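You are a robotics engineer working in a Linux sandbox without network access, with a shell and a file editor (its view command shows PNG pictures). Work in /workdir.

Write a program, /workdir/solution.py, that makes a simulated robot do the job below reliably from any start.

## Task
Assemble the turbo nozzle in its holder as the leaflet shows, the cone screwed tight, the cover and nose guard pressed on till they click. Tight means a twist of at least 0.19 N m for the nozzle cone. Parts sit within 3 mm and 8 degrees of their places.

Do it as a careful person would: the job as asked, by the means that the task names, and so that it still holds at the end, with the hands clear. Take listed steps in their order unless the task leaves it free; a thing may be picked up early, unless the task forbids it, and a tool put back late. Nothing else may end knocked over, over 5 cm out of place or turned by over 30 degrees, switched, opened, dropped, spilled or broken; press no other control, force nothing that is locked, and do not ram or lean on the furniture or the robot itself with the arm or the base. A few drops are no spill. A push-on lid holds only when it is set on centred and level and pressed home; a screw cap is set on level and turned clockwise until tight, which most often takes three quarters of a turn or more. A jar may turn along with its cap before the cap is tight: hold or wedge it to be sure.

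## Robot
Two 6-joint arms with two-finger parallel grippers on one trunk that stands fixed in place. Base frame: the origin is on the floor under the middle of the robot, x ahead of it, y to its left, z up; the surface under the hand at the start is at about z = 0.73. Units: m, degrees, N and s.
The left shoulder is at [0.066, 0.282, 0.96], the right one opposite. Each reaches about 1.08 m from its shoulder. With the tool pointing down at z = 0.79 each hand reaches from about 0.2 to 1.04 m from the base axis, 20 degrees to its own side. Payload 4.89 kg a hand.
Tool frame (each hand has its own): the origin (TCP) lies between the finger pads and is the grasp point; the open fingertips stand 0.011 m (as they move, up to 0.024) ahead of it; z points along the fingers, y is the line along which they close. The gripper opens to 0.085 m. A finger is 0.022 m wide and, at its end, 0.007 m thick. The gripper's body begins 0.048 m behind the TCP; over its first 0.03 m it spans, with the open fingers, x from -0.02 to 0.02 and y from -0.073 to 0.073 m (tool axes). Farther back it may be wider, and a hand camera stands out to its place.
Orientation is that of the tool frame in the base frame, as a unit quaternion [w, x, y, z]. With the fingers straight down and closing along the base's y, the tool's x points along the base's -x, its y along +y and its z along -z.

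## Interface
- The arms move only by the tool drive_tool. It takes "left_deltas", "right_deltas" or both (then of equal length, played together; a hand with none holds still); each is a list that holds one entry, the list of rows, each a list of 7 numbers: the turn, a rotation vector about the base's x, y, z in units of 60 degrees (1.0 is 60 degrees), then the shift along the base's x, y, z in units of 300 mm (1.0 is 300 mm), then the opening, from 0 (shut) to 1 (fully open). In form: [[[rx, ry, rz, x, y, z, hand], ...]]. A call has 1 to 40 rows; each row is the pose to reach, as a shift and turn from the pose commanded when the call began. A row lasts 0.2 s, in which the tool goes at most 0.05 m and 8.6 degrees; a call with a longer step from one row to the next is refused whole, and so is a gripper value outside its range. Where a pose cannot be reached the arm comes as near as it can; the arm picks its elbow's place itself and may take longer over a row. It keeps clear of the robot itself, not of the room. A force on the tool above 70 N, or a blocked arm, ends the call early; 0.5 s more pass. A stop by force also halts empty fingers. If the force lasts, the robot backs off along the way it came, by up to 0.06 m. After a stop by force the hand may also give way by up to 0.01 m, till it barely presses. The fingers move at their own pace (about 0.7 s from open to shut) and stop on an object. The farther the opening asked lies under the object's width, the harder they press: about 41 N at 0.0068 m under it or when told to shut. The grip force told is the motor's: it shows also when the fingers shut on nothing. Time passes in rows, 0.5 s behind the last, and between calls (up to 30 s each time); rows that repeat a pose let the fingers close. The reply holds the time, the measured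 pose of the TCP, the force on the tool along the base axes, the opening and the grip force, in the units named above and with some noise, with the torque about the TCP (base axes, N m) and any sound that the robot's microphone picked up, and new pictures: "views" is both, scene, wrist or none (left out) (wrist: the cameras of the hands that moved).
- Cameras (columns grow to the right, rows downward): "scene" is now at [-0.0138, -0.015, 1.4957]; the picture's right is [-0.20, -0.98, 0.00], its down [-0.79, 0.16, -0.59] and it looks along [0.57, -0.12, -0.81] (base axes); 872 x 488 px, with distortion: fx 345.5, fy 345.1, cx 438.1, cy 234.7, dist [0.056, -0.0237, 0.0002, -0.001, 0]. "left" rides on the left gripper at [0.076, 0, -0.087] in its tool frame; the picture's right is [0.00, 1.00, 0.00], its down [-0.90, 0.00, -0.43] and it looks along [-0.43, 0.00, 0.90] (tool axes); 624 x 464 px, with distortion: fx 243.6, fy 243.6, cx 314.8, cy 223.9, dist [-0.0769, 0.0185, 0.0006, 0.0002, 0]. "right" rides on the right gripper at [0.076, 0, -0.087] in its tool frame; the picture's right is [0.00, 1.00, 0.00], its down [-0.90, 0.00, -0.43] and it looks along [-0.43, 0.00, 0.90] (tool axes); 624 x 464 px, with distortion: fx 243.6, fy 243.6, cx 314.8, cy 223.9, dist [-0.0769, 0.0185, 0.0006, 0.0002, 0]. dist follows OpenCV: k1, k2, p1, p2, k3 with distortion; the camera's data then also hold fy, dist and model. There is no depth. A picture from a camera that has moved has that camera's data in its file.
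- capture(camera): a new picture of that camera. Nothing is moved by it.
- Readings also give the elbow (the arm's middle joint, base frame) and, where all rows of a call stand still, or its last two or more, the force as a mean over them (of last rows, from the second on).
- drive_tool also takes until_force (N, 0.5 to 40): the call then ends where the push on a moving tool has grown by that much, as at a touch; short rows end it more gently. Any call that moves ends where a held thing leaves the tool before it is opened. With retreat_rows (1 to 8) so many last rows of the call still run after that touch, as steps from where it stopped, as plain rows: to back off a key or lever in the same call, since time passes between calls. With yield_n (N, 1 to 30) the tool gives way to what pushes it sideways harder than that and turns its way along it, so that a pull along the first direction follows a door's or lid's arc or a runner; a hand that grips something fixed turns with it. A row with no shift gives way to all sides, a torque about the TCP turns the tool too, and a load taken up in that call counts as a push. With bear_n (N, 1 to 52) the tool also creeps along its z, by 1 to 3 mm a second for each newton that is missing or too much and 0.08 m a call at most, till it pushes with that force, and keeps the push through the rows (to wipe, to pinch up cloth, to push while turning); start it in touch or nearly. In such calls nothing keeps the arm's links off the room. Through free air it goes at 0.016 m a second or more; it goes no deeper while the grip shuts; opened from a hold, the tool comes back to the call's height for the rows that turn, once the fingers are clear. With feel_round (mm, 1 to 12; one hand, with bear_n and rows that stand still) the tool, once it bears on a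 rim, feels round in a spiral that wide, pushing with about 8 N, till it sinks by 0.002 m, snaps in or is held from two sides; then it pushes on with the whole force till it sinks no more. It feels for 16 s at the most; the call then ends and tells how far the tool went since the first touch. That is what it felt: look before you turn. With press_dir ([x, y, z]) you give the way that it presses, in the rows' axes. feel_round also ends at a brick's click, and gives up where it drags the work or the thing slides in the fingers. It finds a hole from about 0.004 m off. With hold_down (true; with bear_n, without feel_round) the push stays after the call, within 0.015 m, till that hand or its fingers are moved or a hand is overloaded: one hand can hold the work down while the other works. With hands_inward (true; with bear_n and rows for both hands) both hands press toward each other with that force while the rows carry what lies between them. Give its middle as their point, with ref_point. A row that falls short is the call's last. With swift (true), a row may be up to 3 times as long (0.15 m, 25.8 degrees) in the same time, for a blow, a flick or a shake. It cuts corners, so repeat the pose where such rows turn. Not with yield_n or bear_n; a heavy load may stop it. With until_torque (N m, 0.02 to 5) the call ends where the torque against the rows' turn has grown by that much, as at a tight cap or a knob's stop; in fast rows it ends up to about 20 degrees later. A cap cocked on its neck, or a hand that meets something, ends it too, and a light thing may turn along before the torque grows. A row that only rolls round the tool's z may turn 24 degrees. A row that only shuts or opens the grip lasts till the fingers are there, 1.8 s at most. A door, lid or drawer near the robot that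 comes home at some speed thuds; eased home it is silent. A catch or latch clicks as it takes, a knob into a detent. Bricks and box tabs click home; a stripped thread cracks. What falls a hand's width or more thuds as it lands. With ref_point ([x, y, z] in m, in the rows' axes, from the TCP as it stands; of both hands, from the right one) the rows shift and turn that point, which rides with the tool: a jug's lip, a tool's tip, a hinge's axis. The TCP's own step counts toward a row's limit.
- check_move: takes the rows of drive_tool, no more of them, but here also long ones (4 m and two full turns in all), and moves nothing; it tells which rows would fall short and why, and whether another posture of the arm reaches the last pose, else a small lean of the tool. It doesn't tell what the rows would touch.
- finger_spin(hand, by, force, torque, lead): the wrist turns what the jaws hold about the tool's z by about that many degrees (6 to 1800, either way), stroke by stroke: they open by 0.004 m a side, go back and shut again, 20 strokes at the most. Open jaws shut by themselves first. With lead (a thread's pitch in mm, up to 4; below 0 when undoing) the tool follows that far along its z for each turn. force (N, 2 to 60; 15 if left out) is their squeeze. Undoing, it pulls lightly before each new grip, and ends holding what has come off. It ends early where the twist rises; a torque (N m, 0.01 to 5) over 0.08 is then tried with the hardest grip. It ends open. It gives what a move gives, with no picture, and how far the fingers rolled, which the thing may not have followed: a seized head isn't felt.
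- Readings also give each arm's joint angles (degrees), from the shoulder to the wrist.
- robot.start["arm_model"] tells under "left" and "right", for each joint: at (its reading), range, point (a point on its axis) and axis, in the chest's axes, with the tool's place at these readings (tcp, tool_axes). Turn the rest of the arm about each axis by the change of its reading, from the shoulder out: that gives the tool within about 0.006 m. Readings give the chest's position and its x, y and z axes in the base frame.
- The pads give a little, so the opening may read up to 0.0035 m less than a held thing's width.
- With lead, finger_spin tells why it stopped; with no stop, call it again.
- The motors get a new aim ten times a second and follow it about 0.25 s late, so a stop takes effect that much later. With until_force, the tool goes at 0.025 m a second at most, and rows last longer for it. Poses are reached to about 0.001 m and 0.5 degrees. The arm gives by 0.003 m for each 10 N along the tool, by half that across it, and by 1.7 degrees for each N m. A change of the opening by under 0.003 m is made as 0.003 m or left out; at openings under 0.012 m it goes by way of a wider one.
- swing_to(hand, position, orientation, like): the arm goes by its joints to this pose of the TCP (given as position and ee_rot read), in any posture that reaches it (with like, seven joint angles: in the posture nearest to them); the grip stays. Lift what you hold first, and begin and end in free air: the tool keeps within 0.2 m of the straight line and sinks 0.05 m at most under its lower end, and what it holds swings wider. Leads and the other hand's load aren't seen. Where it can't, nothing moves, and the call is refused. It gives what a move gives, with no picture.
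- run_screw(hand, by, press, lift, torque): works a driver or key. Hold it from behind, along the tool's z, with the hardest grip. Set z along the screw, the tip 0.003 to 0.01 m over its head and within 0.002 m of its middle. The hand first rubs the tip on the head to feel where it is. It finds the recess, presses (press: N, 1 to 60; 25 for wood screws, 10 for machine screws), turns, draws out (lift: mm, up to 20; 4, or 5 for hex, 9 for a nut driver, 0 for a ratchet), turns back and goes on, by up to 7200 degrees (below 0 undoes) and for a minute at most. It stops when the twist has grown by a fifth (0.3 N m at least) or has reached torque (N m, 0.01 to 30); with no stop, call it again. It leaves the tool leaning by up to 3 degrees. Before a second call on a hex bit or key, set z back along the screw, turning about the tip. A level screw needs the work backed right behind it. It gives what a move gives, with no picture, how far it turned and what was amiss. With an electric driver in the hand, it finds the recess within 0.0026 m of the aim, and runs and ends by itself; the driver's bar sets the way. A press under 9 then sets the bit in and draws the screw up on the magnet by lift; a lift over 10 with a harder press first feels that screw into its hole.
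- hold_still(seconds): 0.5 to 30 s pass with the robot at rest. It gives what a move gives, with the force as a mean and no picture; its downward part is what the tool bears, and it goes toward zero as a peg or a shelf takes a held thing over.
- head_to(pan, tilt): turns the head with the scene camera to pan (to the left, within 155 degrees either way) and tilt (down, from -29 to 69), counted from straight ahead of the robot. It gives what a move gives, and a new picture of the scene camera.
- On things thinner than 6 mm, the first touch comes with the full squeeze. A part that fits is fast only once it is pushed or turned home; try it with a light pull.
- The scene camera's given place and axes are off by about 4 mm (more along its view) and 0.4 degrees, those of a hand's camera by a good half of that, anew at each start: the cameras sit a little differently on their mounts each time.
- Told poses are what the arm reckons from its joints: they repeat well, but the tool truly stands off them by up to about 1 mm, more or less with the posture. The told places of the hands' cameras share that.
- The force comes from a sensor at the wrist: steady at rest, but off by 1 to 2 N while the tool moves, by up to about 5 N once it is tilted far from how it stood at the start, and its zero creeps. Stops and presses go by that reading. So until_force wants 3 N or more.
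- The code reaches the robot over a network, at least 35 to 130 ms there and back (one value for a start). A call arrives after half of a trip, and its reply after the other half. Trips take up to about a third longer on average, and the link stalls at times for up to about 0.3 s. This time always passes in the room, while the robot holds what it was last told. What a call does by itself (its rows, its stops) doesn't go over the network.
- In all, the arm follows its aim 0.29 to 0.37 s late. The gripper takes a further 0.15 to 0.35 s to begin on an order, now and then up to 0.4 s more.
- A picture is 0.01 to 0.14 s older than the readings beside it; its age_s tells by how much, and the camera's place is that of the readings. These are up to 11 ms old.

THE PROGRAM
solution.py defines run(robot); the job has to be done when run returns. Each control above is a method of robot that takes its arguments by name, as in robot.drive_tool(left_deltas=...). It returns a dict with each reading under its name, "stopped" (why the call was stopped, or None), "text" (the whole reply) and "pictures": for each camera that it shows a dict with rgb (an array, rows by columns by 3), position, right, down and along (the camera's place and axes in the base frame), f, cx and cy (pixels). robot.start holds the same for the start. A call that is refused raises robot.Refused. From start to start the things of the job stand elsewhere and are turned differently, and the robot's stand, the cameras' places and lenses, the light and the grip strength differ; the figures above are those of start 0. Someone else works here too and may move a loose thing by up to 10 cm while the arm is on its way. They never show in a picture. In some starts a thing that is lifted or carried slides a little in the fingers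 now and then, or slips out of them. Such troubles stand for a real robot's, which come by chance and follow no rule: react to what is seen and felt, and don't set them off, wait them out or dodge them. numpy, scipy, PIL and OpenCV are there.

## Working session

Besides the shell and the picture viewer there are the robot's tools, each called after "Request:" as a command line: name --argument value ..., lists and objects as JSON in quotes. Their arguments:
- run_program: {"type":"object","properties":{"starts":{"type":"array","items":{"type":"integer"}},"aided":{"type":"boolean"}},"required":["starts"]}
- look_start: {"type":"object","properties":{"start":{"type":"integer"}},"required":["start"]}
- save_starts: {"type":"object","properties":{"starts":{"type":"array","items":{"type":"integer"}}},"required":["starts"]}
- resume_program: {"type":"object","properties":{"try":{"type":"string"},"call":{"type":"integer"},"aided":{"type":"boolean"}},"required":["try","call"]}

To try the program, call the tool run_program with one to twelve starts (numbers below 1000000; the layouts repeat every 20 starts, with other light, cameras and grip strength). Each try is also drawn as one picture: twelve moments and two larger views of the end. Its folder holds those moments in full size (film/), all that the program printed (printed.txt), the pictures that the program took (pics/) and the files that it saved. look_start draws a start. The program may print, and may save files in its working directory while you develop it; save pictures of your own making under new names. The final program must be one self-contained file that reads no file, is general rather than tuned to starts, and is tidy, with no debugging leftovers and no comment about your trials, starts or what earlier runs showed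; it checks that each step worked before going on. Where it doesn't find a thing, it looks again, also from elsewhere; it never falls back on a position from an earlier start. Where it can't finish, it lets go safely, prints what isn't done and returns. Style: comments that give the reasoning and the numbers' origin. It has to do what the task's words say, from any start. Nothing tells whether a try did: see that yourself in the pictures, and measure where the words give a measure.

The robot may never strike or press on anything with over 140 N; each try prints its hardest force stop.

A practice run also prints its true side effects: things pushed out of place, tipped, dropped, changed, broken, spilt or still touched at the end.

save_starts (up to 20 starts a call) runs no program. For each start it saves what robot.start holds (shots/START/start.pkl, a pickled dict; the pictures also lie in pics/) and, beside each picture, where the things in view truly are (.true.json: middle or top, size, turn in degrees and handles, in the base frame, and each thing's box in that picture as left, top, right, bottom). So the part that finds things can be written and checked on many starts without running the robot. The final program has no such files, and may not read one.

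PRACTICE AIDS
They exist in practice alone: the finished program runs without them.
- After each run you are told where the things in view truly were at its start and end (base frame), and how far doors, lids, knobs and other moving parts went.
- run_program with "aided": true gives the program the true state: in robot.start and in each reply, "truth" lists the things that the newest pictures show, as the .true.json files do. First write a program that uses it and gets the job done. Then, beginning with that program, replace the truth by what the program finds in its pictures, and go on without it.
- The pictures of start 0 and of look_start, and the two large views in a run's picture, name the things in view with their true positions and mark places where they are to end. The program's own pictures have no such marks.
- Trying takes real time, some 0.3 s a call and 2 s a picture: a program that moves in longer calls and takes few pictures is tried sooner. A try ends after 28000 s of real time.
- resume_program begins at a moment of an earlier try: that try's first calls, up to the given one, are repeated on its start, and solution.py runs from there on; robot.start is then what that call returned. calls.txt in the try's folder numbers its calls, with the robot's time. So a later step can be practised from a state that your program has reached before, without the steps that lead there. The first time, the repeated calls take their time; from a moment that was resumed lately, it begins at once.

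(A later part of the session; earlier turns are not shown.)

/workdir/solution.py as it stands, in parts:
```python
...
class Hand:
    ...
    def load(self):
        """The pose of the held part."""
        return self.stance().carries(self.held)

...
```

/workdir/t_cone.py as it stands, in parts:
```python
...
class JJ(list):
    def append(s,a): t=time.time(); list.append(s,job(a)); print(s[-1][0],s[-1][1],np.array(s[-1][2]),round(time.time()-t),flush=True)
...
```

Request:
run_program --starts '[190,191,192,193,194,195,196,197,198,199]'

```text
start 190: the program ran to its end; ended at 728 s after 253 calls; force stops 0; side effects: none; picture: runs/050_start190/film.png
truly, at the start (base frame, m): gauze filter middle [0.614, -0.1, 0.742], turned -134.0 degrees; swirl insert middle [0.847, -0.13, 0.741], turned 155.0 degrees; rotor middle [0.619, -0.152, 0.748], turned -90.0 degrees; ceramic seat middle [0.769, -0.098, 0.734], turned 59.0 degrees; nozzle cone middle [0.684, 0.073, 0.749], turned 62.0 degrees; nozzle cover middle [0.705, -0.218, 0.752], turned -78.0 degrees; nose guard middle [0.837, -0.303, 0.736], turned -147.0 degrees; nozzle inlet body middle [0.705, -0.07, 0.751], turned -90.0 degrees; yellow tray middle [0.705, 0.26, 0.741], turned -90.0 degrees
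truly, at the end (base frame, m): gauze filter middle [0.705, -0.07, 0.764], turned -137.0 degrees; swirl insert middle [0.705, -0.07, 0.775], turned 153.0 degrees; rotor middle [0.705, -0.07, 0.799], turned -93.0 degrees; ceramic seat middle [0.705, -0.07, 0.815], turned 56.0 degrees; nozzle cone middle [0.705, -0.07, 0.793], turned -123.0 degrees; nozzle cover middle [0.705, -0.07, 0.804], turned 94.0 degrees; nose guard middle [0.705, -0.07, 0.836], turned -147.0 degrees; new piston middle [0.645, 0.535, 0.752], turned -90.0 degrees
The nozzle is assembled.

start 191: the program ran to its end; ended at 727 s after 261 calls; force stops 0; side effects: none; picture: runs/050_start191/film.png
truly, at the start (base frame, m): gauze filter middle [0.484, -0.055, 0.742], turned -84.0 degrees; swirl insert middle [0.698, 0.03, 0.741], turned 154.0 degrees; rotor middle [0.707, 0.176, 0.748], turned 65.0 degrees; ceramic seat middle [0.535, 0.023, 0.734], turned 155.0 degrees; nozzle cone middle [0.578, 0.197, 0.749], turned -176.0 degrees; nozzle cover middle [0.613, -0.199, 0.752], turned 20.0 degrees; nose guard middle [0.714, -0.167, 0.736], turned -45.0 degrees; yellow tray middle [0.605, 0.36, 0.741], turned -90.0 degrees; light switch rocker middle [0.983, 0.3, 1.193], turned to 7.0 degrees (shut -7.0, open 7.0); nozzle inlet body middle [0.605, 0.03, 0.751], turned -90.0 degrees; leaflet middle [0.878, 0.52, 0.863], turned -90.0 degrees; leaflet middle [0.865, 0.039, 0.863], turned -91.0 degrees
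truly, at the end (base frame, m): swirl insert middle [0.605, 0.03, 0.775], turned 151.0 degrees; rotor middle [0.605, 0.03, 0.799], turned 62.0 degrees; ceramic seat middle [0.605, 0.03, 0.815], turned 152.0 degrees; nozzle cone middle [0.605, 0.03, 0.793], turned 1.0 degrees; nozzle cover middle [0.605, 0.03, 0.804], turned -157.0 degrees; nose guard middle [0.605, 0.03, 0.836], turned -45.0 degrees; new piston middle [0.545, 0.635, 0.752], turned -90.0 degrees; yellow tray middle [0.605, 0.36, 0.741], turned -90.0 degrees
truly, parts that move: light switch rocker turns from -7 (shut) to 7 (open) degrees: 7 at the start, 7 to 7 on the way, 7 at the end
The nozzle is assembled.

start 192: the program ran to its end; ended at 865 s after 281 calls; force stops 0; side effects: none; picture: runs/050_start192/film.png
truly, at the start (base frame, m): gauze filter middle [0.861, 0.168, 0.742], turned -1.0 degrees; swirl insert middle [0.838, -0.073, 0.741], turned -39.0 degrees; rotor middle [0.693, -0.066, 0.748], turned -169.0 degrees; ceramic seat middle [0.581, -0.022, 0.734], turned 79.0 degrees; nozzle cone middle [0.845, 0.061, 0.749], turned -70.0 degrees; nozzle cover middle [0.721, -0.14, 0.752], turned -12.0 degrees; nose guard middle [0.81, -0.2, 0.736], turned 17.0 degrees; yellow tray middle [0.755, 0.31, 0.741], turned -90.0 degrees; nozzle inlet body middle [0.755, -0.02, 0.751], turned -90.0 degrees
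truly, at the end (base frame, m): swirl insert middle [0.755, -0.02, 0.775], turned -42.0 degrees; rotor middle [0.755, -0.02, 0.799], turned -172.0 degrees; nozzle cone middle [0.755, -0.02, 0.793], turned 152.0 degrees; nozzle cover middle [0.755, -0.02, 0.804], turned 126.0 degrees; nose guard middle [0.755, -0.02, 0.836], turned 17.0 degrees; new piston middle [0.695, 0.585, 0.752], turned -90.0 degrees
truly, parts that move: light switch rocker turns from -7 (shut) to 7 (open) degrees: 7 at the start, 7 to 7 on the way, 7 at the end
nozzle cone: it slipped out of the fingers; trying again.
The nozzle is assembled.

start 193: the program ran to its end; ended at 718 s after 251 calls; force stops 0; side effects: none; picture: runs/050_start193/film.png
truly, at the start (base frame, m): gauze filter middle [0.691, 0.036, 0.742], turned -96.0 degrees; swirl insert middle [0.441, -0.245, 0.741], turned 24.0 degrees; rotor middle [0.535, -0.01, 0.748], turned -114.0 degrees; ceramic seat middle [0.636, 0.034, 0.734], turned -87.0 degrees; nozzle cone middle [0.689, -0.11, 0.749], turned 177.0 degrees; nozzle cover middle [0.548, -0.282, 0.752], turned -111.0 degrees; nose guard middle [0.511, -0.085, 0.736], turned -33.0 degrees; yellow tray middle [0.605, 0.21, 0.741], turned -90.0 degrees; nozzle inlet body middle [0.605, -0.12, 0.751], turned -90.0 degrees; leaflet middle [0.855, -0.09, 0.863], turned -92.0 degrees; new piston middle [0.545, 0.485, 0.752], turned -90.0 degrees
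truly, at the end (base frame, m): rotor middle [0.605, -0.119, 0.799], turned -117.0 degrees; ceramic seat middle [0.605, -0.119, 0.815], turned -89.0 degrees; nozzle cone middle [0.605, -0.12, 0.793], turned -122.0 degrees; nozzle cover middle [0.605, -0.12, 0.804], turned -61.0 degrees; nose guard middle [0.605, -0.12, 0.836], turned -33.0 degrees; new piston middle [0.545, 0.485, 0.752], turned -90.0 degrees; rusty piston middle [0.705, 0.555, 0.752], turned -90.0 degrees
The nozzle is assembled.

start 194: the program ran to its end; ended at 735 s after 248 calls; force stops 0; side effects: none; picture: runs/050_start194/film.png
truly, at the start (base frame, m): gauze filter middle [0.543, 0.014, 0.742], turned -122.0 degrees; swirl insert middle [0.817, 0.11, 0.741], turned 178.0 degrees; rotor middle [0.688, -0.102, 0.748], turned -51.0 degrees; ceramic seat middle [0.792, -0.13, 0.734], turned 44.0 degrees; nozzle cone middle [0.75, 0.142, 0.749], turned 31.0 degrees; nozzle cover middle [0.798, -0.059, 0.752], turned -75.0 degrees; nose guard middle [0.595, -0.092, 0.736], turned -71.0 degrees; yellow tray middle [0.705, 0.36, 0.741], turned -90.0 degrees; nozzle inlet body middle [0.705, 0.03, 0.751], turned -90.0 degrees; leaflet middle [0.975, 0.07, 0.863], turned -92.0 degrees; new piston middle [0.645, 0.635, 0.752], turned -90.0 degrees
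truly, at the end (base frame, m): swirl insert middle [0.705, 0.03, 0.775], turned 177.0 degrees; rotor middle [0.705, 0.03, 0.799], turned -53.0 degrees; ceramic seat middle [0.705, 0.03, 0.815], turned 41.0 degrees; nozzle cone middle [0.705, 0.03, 0.793], turned -26.0 degrees; nozzle cover middle [0.705, 0.03, 0.804], turned 93.0 degrees; nose guard middle [0.705, 0.03, 0.836], turned -71.0 degrees; new piston middle [0.645, 0.635, 0.752], turned -90.0 degrees
The nozzle is assembled.

start 195: the program ran to its end; ended at 723 s after 256 calls; force stops 0; side effects: none; picture: runs/050_start195/film.png
truly, at the start (base frame, m): gauze filter middle [0.521, -0.08, 0.742], turned 97.0 degrees; swirl insert middle [0.765, 0.12, 0.741], turned 32.0 degrees; rotor middle [0.621, 0.125, 0.748], turned -106.0 degrees; ceramic seat middle [0.769, 0.072, 0.734], turned 101.0 degrees; nozzle cone middle [0.722, -0.064, 0.749], turned 37.0 degrees; nozzle cover middle [0.499, 0.08, 0.752], turned -109.0 degrees; nose guard middle [0.483, -0.143, 0.736], turned -59.0 degrees; yellow tray middle [0.655, 0.36, 0.741], turned -90.0 degrees; nozzle inlet body middle [0.655, 0.03, 0.751], turned -90.0 degrees; new piston middle [0.595, 0.635, 0.752], turned -90.0 degrees; leaflet middle [0.914, 0.053, 0.863], turned -89.0 degrees; leaflet middle [0.928, 0.52, 0.863], turned -90.0 degrees
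truly, at the end (base frame, m): swirl insert middle [0.655, 0.03, 0.775], turned 29.0 degrees; rotor middle [0.655, 0.03, 0.799], turned -107.0 degrees; ceramic seat middle [0.655, 0.03, 0.815], turned 99.0 degrees; nozzle cone middle [0.655, 0.03, 0.793], turned 114.0 degrees; nozzle cover middle [0.655, 0.03, 0.804], turned 87.0 degrees; nose guard middle [0.655, 0.03, 0.836], turned -59.0 degrees; new piston middle [0.595, 0.635, 0.752], turned -90.0 degrees
The nozzle is assembled.

start 196: the program ran to its end; ended at 701 s after 247 calls; force stops 0; side effects: none; picture: runs/050_start196/film.png
truly, at the start (base frame, m): gauze filter middle [0.509, 0.096, 0.742], turned -46.0 degrees; swirl insert middle [0.615, 0.293, 0.741], turned 104.0 degrees; rotor middle [0.645, -0.008, 0.748], turned -35.0 degrees; ceramic seat middle [0.599, -0.036, 0.734], turned -7.0 degrees; nozzle cone middle [0.694, 0.149, 0.749], turned 133.0 degrees; nozzle cover middle [0.537, -0.028, 0.752], turned -82.0 degrees; nose guard middle [0.643, -0.101, 0.736], turned 53.0 degrees; yellow tray middle [0.605, 0.41, 0.741], turned -90.0 degrees; nozzle inlet body middle [0.605, 0.08, 0.751], turned -90.0 degrees; leaflet middle [0.867, 0.1, 0.863], turned -91.0 degrees
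truly, at the end (base frame, m): nozzle cone middle [0.605, 0.08, 0.793], turned -28.0 degrees; nozzle cover middle [0.605, 0.08, 0.804], turned -98.0 degrees; nose guard middle [0.605, 0.08, 0.836], turned 53.0 degrees; new piston middle [0.545, 0.685, 0.752], turned -90.0 degrees; yellow tray middle [0.605, 0.41, 0.741], turned -90.0 degrees
The nozzle is assembled.

start 197: the program ran to its end; ended at 845 s after 277 calls; force stops 0; side effects: none; picture: runs/050_start197/film.png
truly, at the start (base frame, m): gauze filter middle [0.581, 0.025, 0.742], turned -108.0 degrees; swirl insert middle [0.578, 0.122, 0.741], turned 0.0 degrees; rotor middle [0.519, 0.159, 0.748], turned 119.0 degrees; ceramic seat middle [0.55, -0.106, 0.734], turned -120.0 degrees; nozzle cone middle [0.76, 0.042, 0.749], turned 47.0 degrees; nozzle cover middle [0.642, 0.195, 0.752], turned 90.0 degrees; nose guard middle [0.464, 0.171, 0.736], turned 3.0 degrees; yellow tray middle [0.655, 0.41, 0.741], turned -90.0 degrees; leaflet middle [0.929, 0.57, 0.863], turned -90.0 degrees; new piston middle [0.595, 0.685, 0.752], turned -90.0 degrees; nozzle inlet body middle [0.655, 0.08, 0.751], turned -90.0 degrees; rusty piston middle [0.755, 0.755, 0.752], turned -90.0 degrees
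truly, at the end (base frame, m): nozzle cone middle [0.655, 0.08, 0.793], turned -61.0 degrees; nozzle cover middle [0.655, 0.08, 0.804], turned -91.0 degrees; nose guard middle [0.655, 0.08, 0.836], turned 4.0 degrees; new piston middle [0.595, 0.685, 0.752], turned -90.0 degrees; yellow tray middle [0.655, 0.41, 0.741], turned -90.0 degrees
nozzle cone: it slipped out of the fingers; trying again.
The nozzle is assembled.

start 198: the program ran to its end; ended at 708 s after 260 calls; force stops 0; side effects: none; picture: runs/050_start198/film.png
truly, at the start (base frame, m): gauze filter middle [0.709, -0.163, 0.742], turned 156.0 degrees; swirl insert middle [0.669, 0.088, 0.741], turned -54.0 degrees; rotor middle [0.519, -0.15, 0.748], turned 46.0 degrees; ceramic seat middle [0.628, 0.017, 0.734], turned 90.0 degrees; nozzle cone middle [0.598, -0.086, 0.749], turned -80.0 degrees; nozzle cover middle [0.515, -0.001, 0.752], turned 53.0 degrees; nose guard middle [0.663, -0.24, 0.736], turned 135.0 degrees; nozzle inlet body middle [0.655, -0.07, 0.751], turned -90.0 degrees; yellow tray middle [0.655, 0.26, 0.741], turned -90.0 degrees; leaflet middle [0.857, -0.111, 0.863], turned -92.0 degrees
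truly, at the end (base frame, m): gauze filter middle [0.655, -0.07, 0.764], turned 153.0 degrees; swirl insert middle [0.655, -0.07, 0.775], turned -56.0 degrees; ceramic seat middle [0.655, -0.07, 0.815], turned 88.0 degrees; nozzle cone middle [0.655, -0.07, 0.793], turned 89.0 degrees; nozzle cover middle [0.655, -0.07, 0.804], turned -127.0 degrees; nose guard middle [0.655, -0.07, 0.836], turned 135.0 degrees; new piston middle [0.595, 0.535, 0.752], turned -90.0 degrees
The nozzle is assembled.

start 199: the program ran to its end; ended at 683 s after 243 calls; force stops 0; side effects: none; picture: runs/050_start199/film.png
truly, at the start (base frame, m): gauze filter middle [0.517, -0.002, 0.742], turned 76.0 degrees; swirl insert middle [0.509, -0.151, 0.741], turned 97.0 degrees; rotor middle [0.608, -0.157, 0.748], turned -2.0 degrees; ceramic seat middle [0.561, -0.192, 0.734], turned 49.0 degrees; nozzle cone middle [0.773, 0.153, 0.749], turned -94.0 degrees; nozzle cover middle [0.769, -0.14, 0.752], turned 101.0 degrees; nose guard middle [0.754, 0.059, 0.736], turned -31.0 degrees; nozzle inlet body middle [0.655, -0.02, 0.751], turned -90.0 degrees; yellow tray middle [0.655, 0.31, 0.741], turned -90.0 degrees
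truly, at the end (base frame, m): nozzle cone middle [0.655, -0.02, 0.793], turned -2.0 degrees; nozzle cover middle [0.655, -0.02, 0.804], turned 90.0 degrees; nose guard middle [0.655, -0.02, 0.836], turned -31.0 degrees; new piston middle [0.595, 0.585, 0.752], turned -90.0 degrees
The nozzle is assembled.
```

View /workdir/runs/049_start187/film.png

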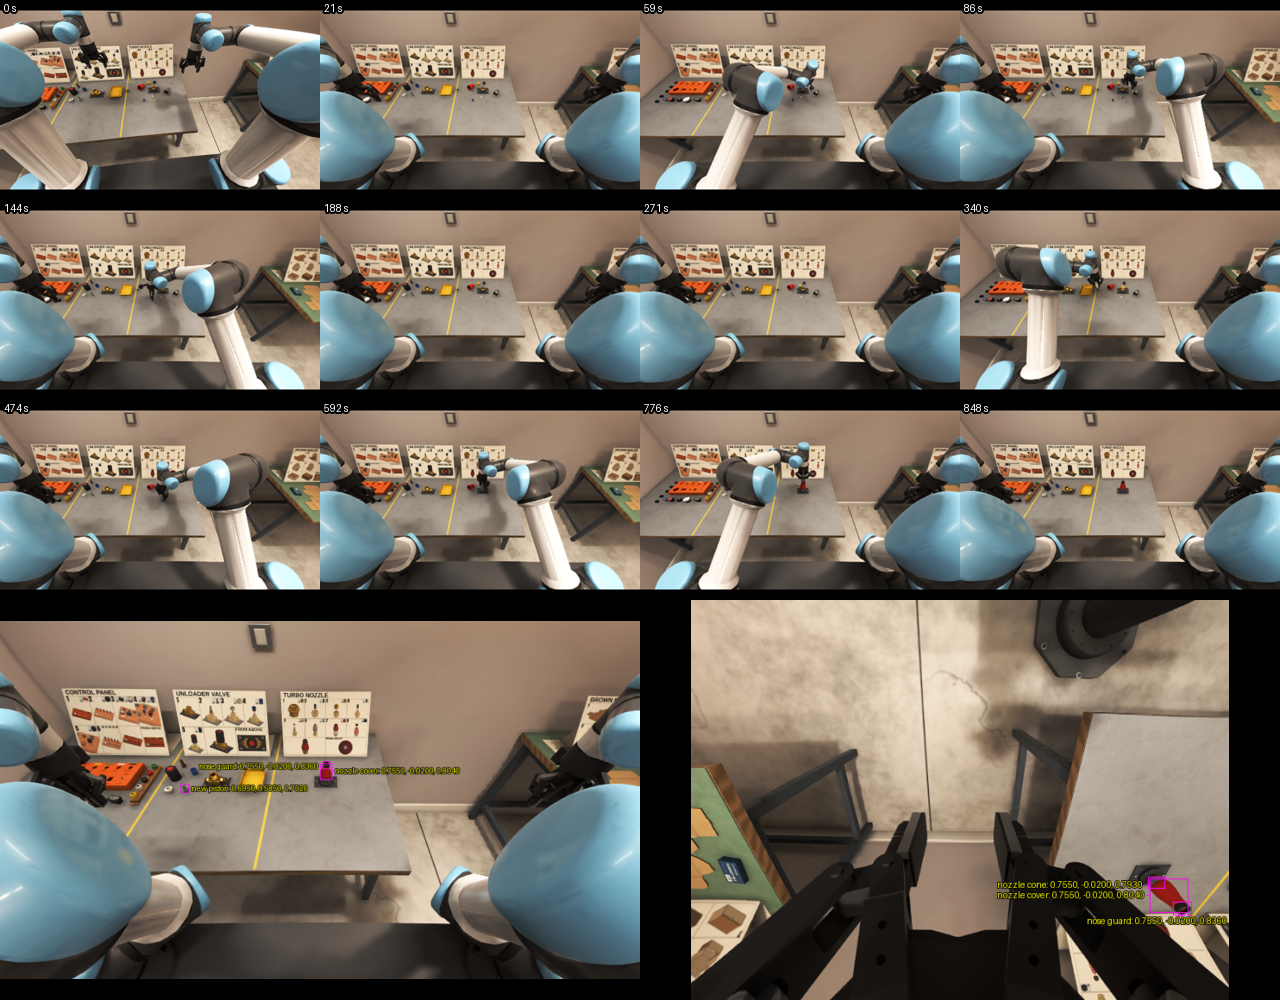

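```bash
cd /workdir && ls runs/050_start197; sed -n 1,5p runs/050_start197/calls.txt | cut -c1-400; echo ...; tail -45 runs/050_start197/calls.txt | cut -c1-300; ls runs/050_start197/pics | tail -50 | tr '\n' ' '; cat runs/050_start197/pics/$(ls runs/050_start197/pics | grep json | tail -1)
```

```text
calls.txt
film
film.png
pics
printed.txt
solution.py
1 1.5 s drive_tool
2 4.5 s drive_tool
3 5.6 s drive_tool
4 9.3 s drive_tool
5 10.6 s head_to
...
233 760.9 s drive_tool
234 767.3 s drive_tool
235 768.5 s drive_tool
236 769.8 s drive_tool
237 770.7 s drive_tool
238 772.2 s drive_tool
239 774.0 s drive_tool
240 775.2 s drive_tool
241 776.4 s drive_tool
242 777.5 s drive_tool
243 778.6 s drive_tool
244 779.7 s drive_tool
245 780.9 s drive_tool
246 782.0 s drive_tool
247 783.1 s drive_tool
248 784.3 s drive_tool
249 785.6 s drive_tool
250 790.1 s drive_tool
251 791.8 s drive_tool
252 796.8 s drive_tool
253 798.6 s drive_tool
254 800.7 s drive_tool
255 802.1 s drive_tool
256 803.6 s drive_tool
257 807.3 s drive_tool
258 813.1 s drive_tool
259 814.5 s drive_tool
260 817.6 s drive_tool
261 818.8 s drive_tool
262 820.1 s drive_tool
263 821.1 s drive_tool
264 822.6 s drive_tool
265 824.2 s drive_tool
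266 825.4 s drive_tool
267 826.5 s drive_tool
268 827.6 s drive_tool
269 828.8 s drive_tool
270 829.9 s drive_tool
271 831.0 s drive_tool
272 832.1 s drive_tool
273 833.5 s drive_tool
274 836.1 s hold_still
275 837.8 s drive_tool
276 839.4 s drive_tool
277 844.5 s drive_tool
141_left.json 141_left.png 142_left.json 142_left.png 143_left.json 143_left.png 145_left.json 145_left.png 158_left.json 158_left.png 159_left.json 159_left.png 172_left.json 172_left.png 173_left.json 173_left.png 174_left.json 174_left.png 175_left.json 175_left.png 176_left.json 176_left.png 178_left.json 178_left.png 179_left.json 179_left.png 180_left.json 180_left.png 199_left.json 199_left.png 200_left.json 200_left.png 208_left.json 208_left.png 252_left.json 252_left.png 253_left.json 253_left.png 270_left.json 270_left.png 271_left.json 271_left.png 278_left.json 278_left.png 297_left.json 297_left.png 298_left.json 298_left.png 305_left.json 305_left.png {"position": [0.5773, 0.0793, 0.9746], "right": [-0.0096, 0.9999, -0.0005], "down": [0.8986, 0.0088, 0.4386], "along": [0.4386, 0.0038, -0.8987], "f": 243.6, "cx": 314.8, "cy": 223.9, "fy": 243.6, "dist": [-0.0769, 0.0185, 0.0006, 0.0002, 0], "model": "radial", "age_s": 0.024}
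```

```bash
cd /workdir && cat > inner_check.py <<'E'
# For each try: the last close picture of the nozzle before the cone goes on (the look that checks the seat), cropped.
import glob, json, re, sys, numpy as np, cv2
import solution as S
from PIL import Image
body = {180:(.605,-.07),181:(.655,-.02),182:(.655,-.02),183:(.705,-.12),184:(.705,.03),185:(.755,-.07),186:(.605,-.12),187:(.755,-.02),188:(.732,-.053),189:(.803,.018),
190:(.705,-.07),191:(.605,.03),192:(.755,-.02),193:(.605,-.12),194:(.705,.03),195:(.655,.03),196:(.605,.08),197:(.655,.08),198:(.655,-.07),199:(.655,-.02)}
rows=[]
for n in map(int, sys.argv[2:]):
    d=glob.glob(f'runs/0[45][09]_start{n}')[-1]; tiles=[]
    for f in sorted(glob.glob(d+'/pics/*_[lr]*.json')):
        c=json.load(open(f)); p=np.r_[body[n],0.79]-c['position']
        x,y,z=p@c['right'],p@c['down'],p@c['along']
        if z>0 and np.linalg.norm(p)<0.19 and abs(x/z)<0.12 and -0.25<y/z<0.1:
            u,v=int(c['cx']+c['f']*x/z),int(c['cy']+c['f']*y/z)
            im=cv2.imread(f[:-4]+'png')[v-65:v+65,u-50:u+50]
            im=cv2.resize(im,None,fx=1.3,fy=1.3); cv2.putText(im,f"{n}:{f.split('/')[-1][:3]}",(2,12),0,0.42,(0,255,255),1)
            tiles.append(im)
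    tiles=tiles[-12:]
    rows.append(np.hstack(tiles+[np.zeros_like(tiles[0])]*(12-len(tiles))))
cv2.imwrite(sys.argv[1],np.vstack(rows))
E
python3 inner_check.py inner_a.png 182 187 189 192 196 197 199; md5sum solution.py runs/050_start199/solution.py runs/049_start180/solution.py
```

```text
6dd3ed8c9359727a172cf09b6ce0ea97  solution.py
6dd3ed8c9359727a172cf09b6ce0ea97  runs/050_start199/solution.py
6dd3ed8c9359727a172cf09b6ce0ea97  runs/049_start180/solution.py
```

View /workdir/inner_a.png

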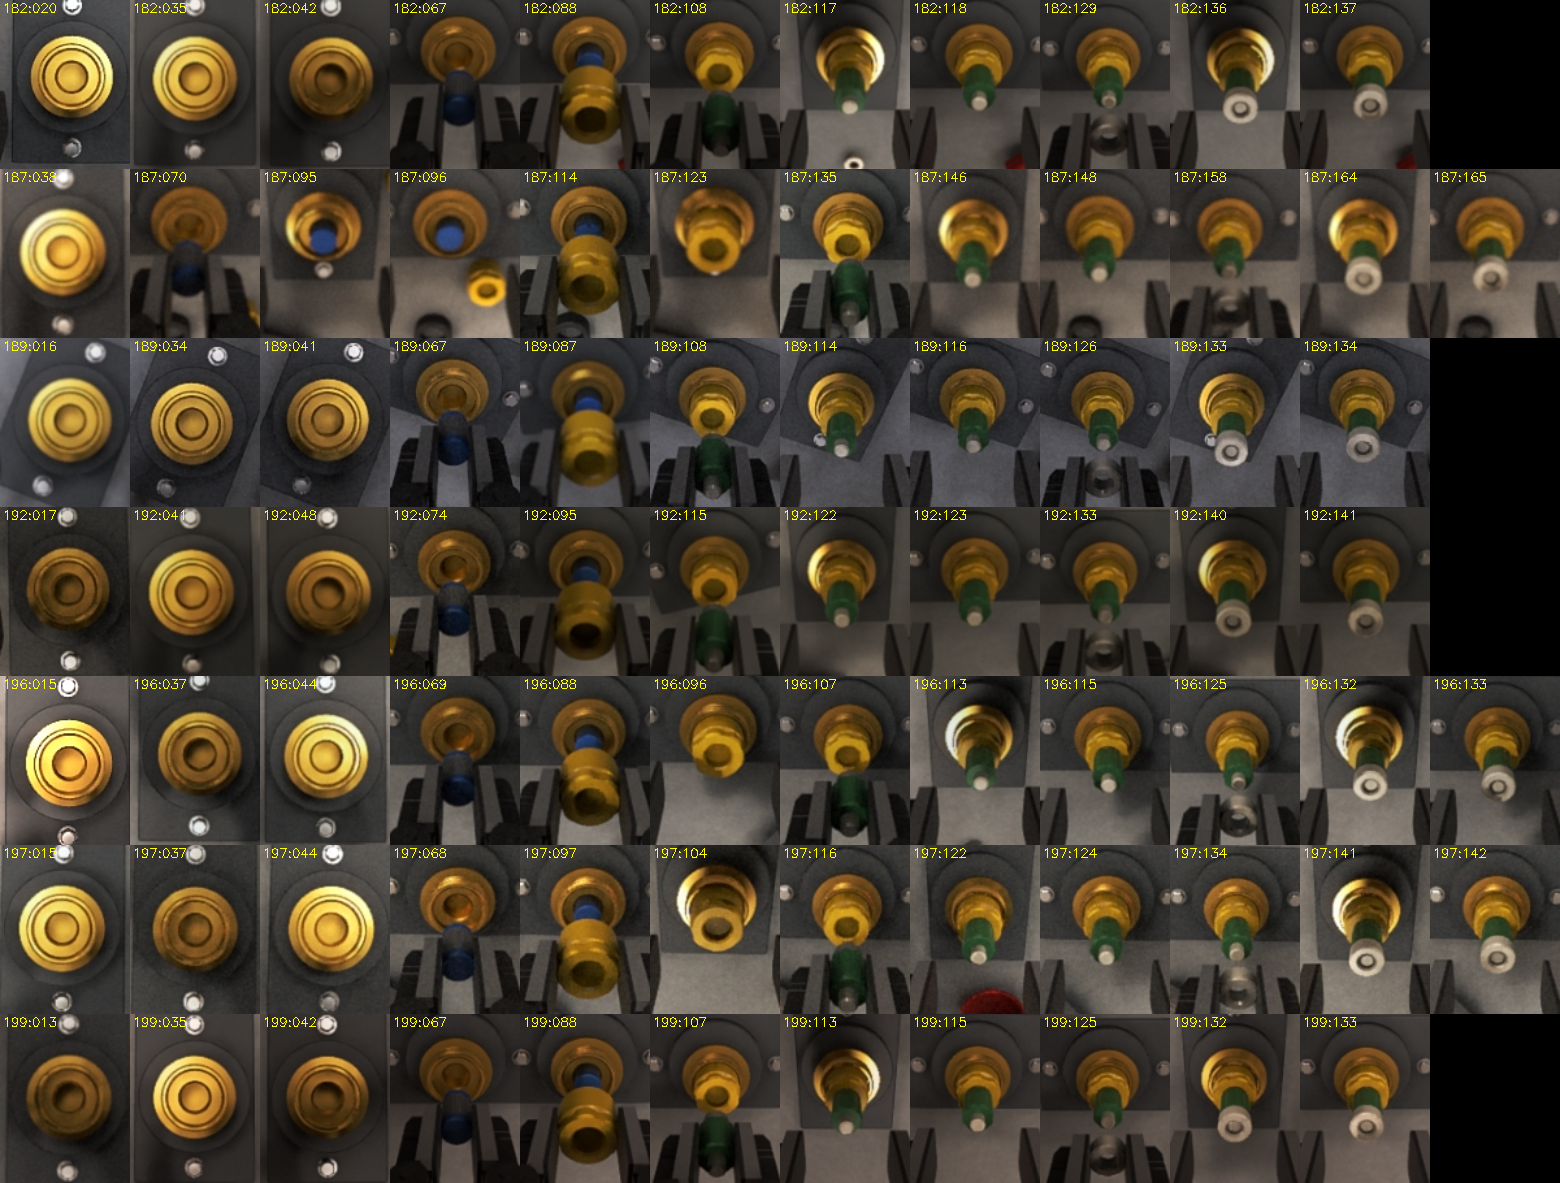

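```bash
cd /workdir && ls runs/050_start192/pics | grep png | tail -22 | tr '\n' ' '; python3 - <<'E'
import cv2, glob, numpy as np, json
body={192:(.755,-.02),197:(.655,.08)}
rows=[]
for n in body:
    tiles=[]
    for f in sorted(glob.glob(f'runs/050_start{n}/pics/*_[lr]*.json')):
        k=int(f.split('/')[-1][:3])
        c=json.load(open(f)); p=np.r_[body[n],0.79]-c['position']
        x,y,z=p@c['right'],p@c['down'],p@c['along']
        if k>145 and z>0 and abs(x/z)<0.15 and -0.4<y/z<0.2 and np.linalg.norm(p)<0.3:
            u,v=int(c['cx']+c['f']*x/z),int(c['cy']+c['f']*y/z)
            im=cv2.resize(cv2.imread(f[:-4]+'png')[v-70:v+80,u-60:u+60],None,fx=1.6,fy=1.6); cv2.putText(im,f"{n}:{k}",(2,14),0,0.5,(0,255,255),1); tiles.append(im)
    tiles=tiles[:8]
    rows.append(np.hstack(tiles+[np.zeros_like(tiles[0])]*(8-len(tiles))))
cv2.imwrite('inner_b.png',np.vstack(rows))
E
```

```text
145_left.png 158_left.png 159_left.png 173_right.png 174_right.png 176_right.png 177_right.png 178_right.png 179_right.png 180_right.png 182_right.png 200_right.png 201_right.png 209_right.png 254_right.png 255_right.png 272_right.png 274_right.png 280_right.png 301_right.png 302_right.png 308_right.png 
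```

View /workdir/inner_b.png

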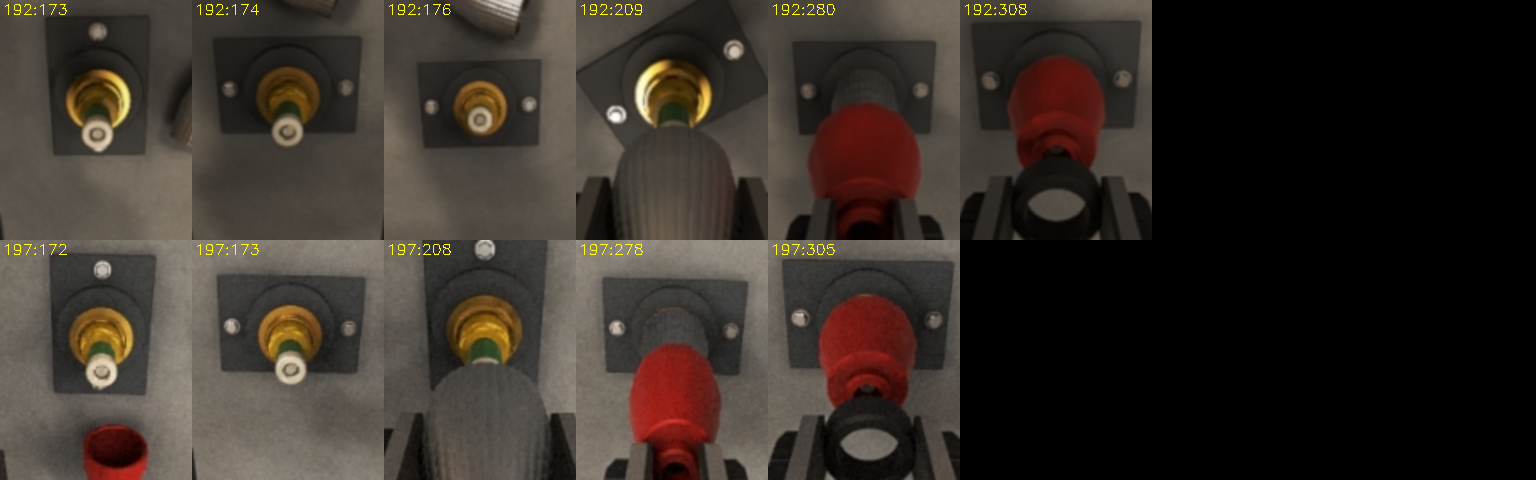

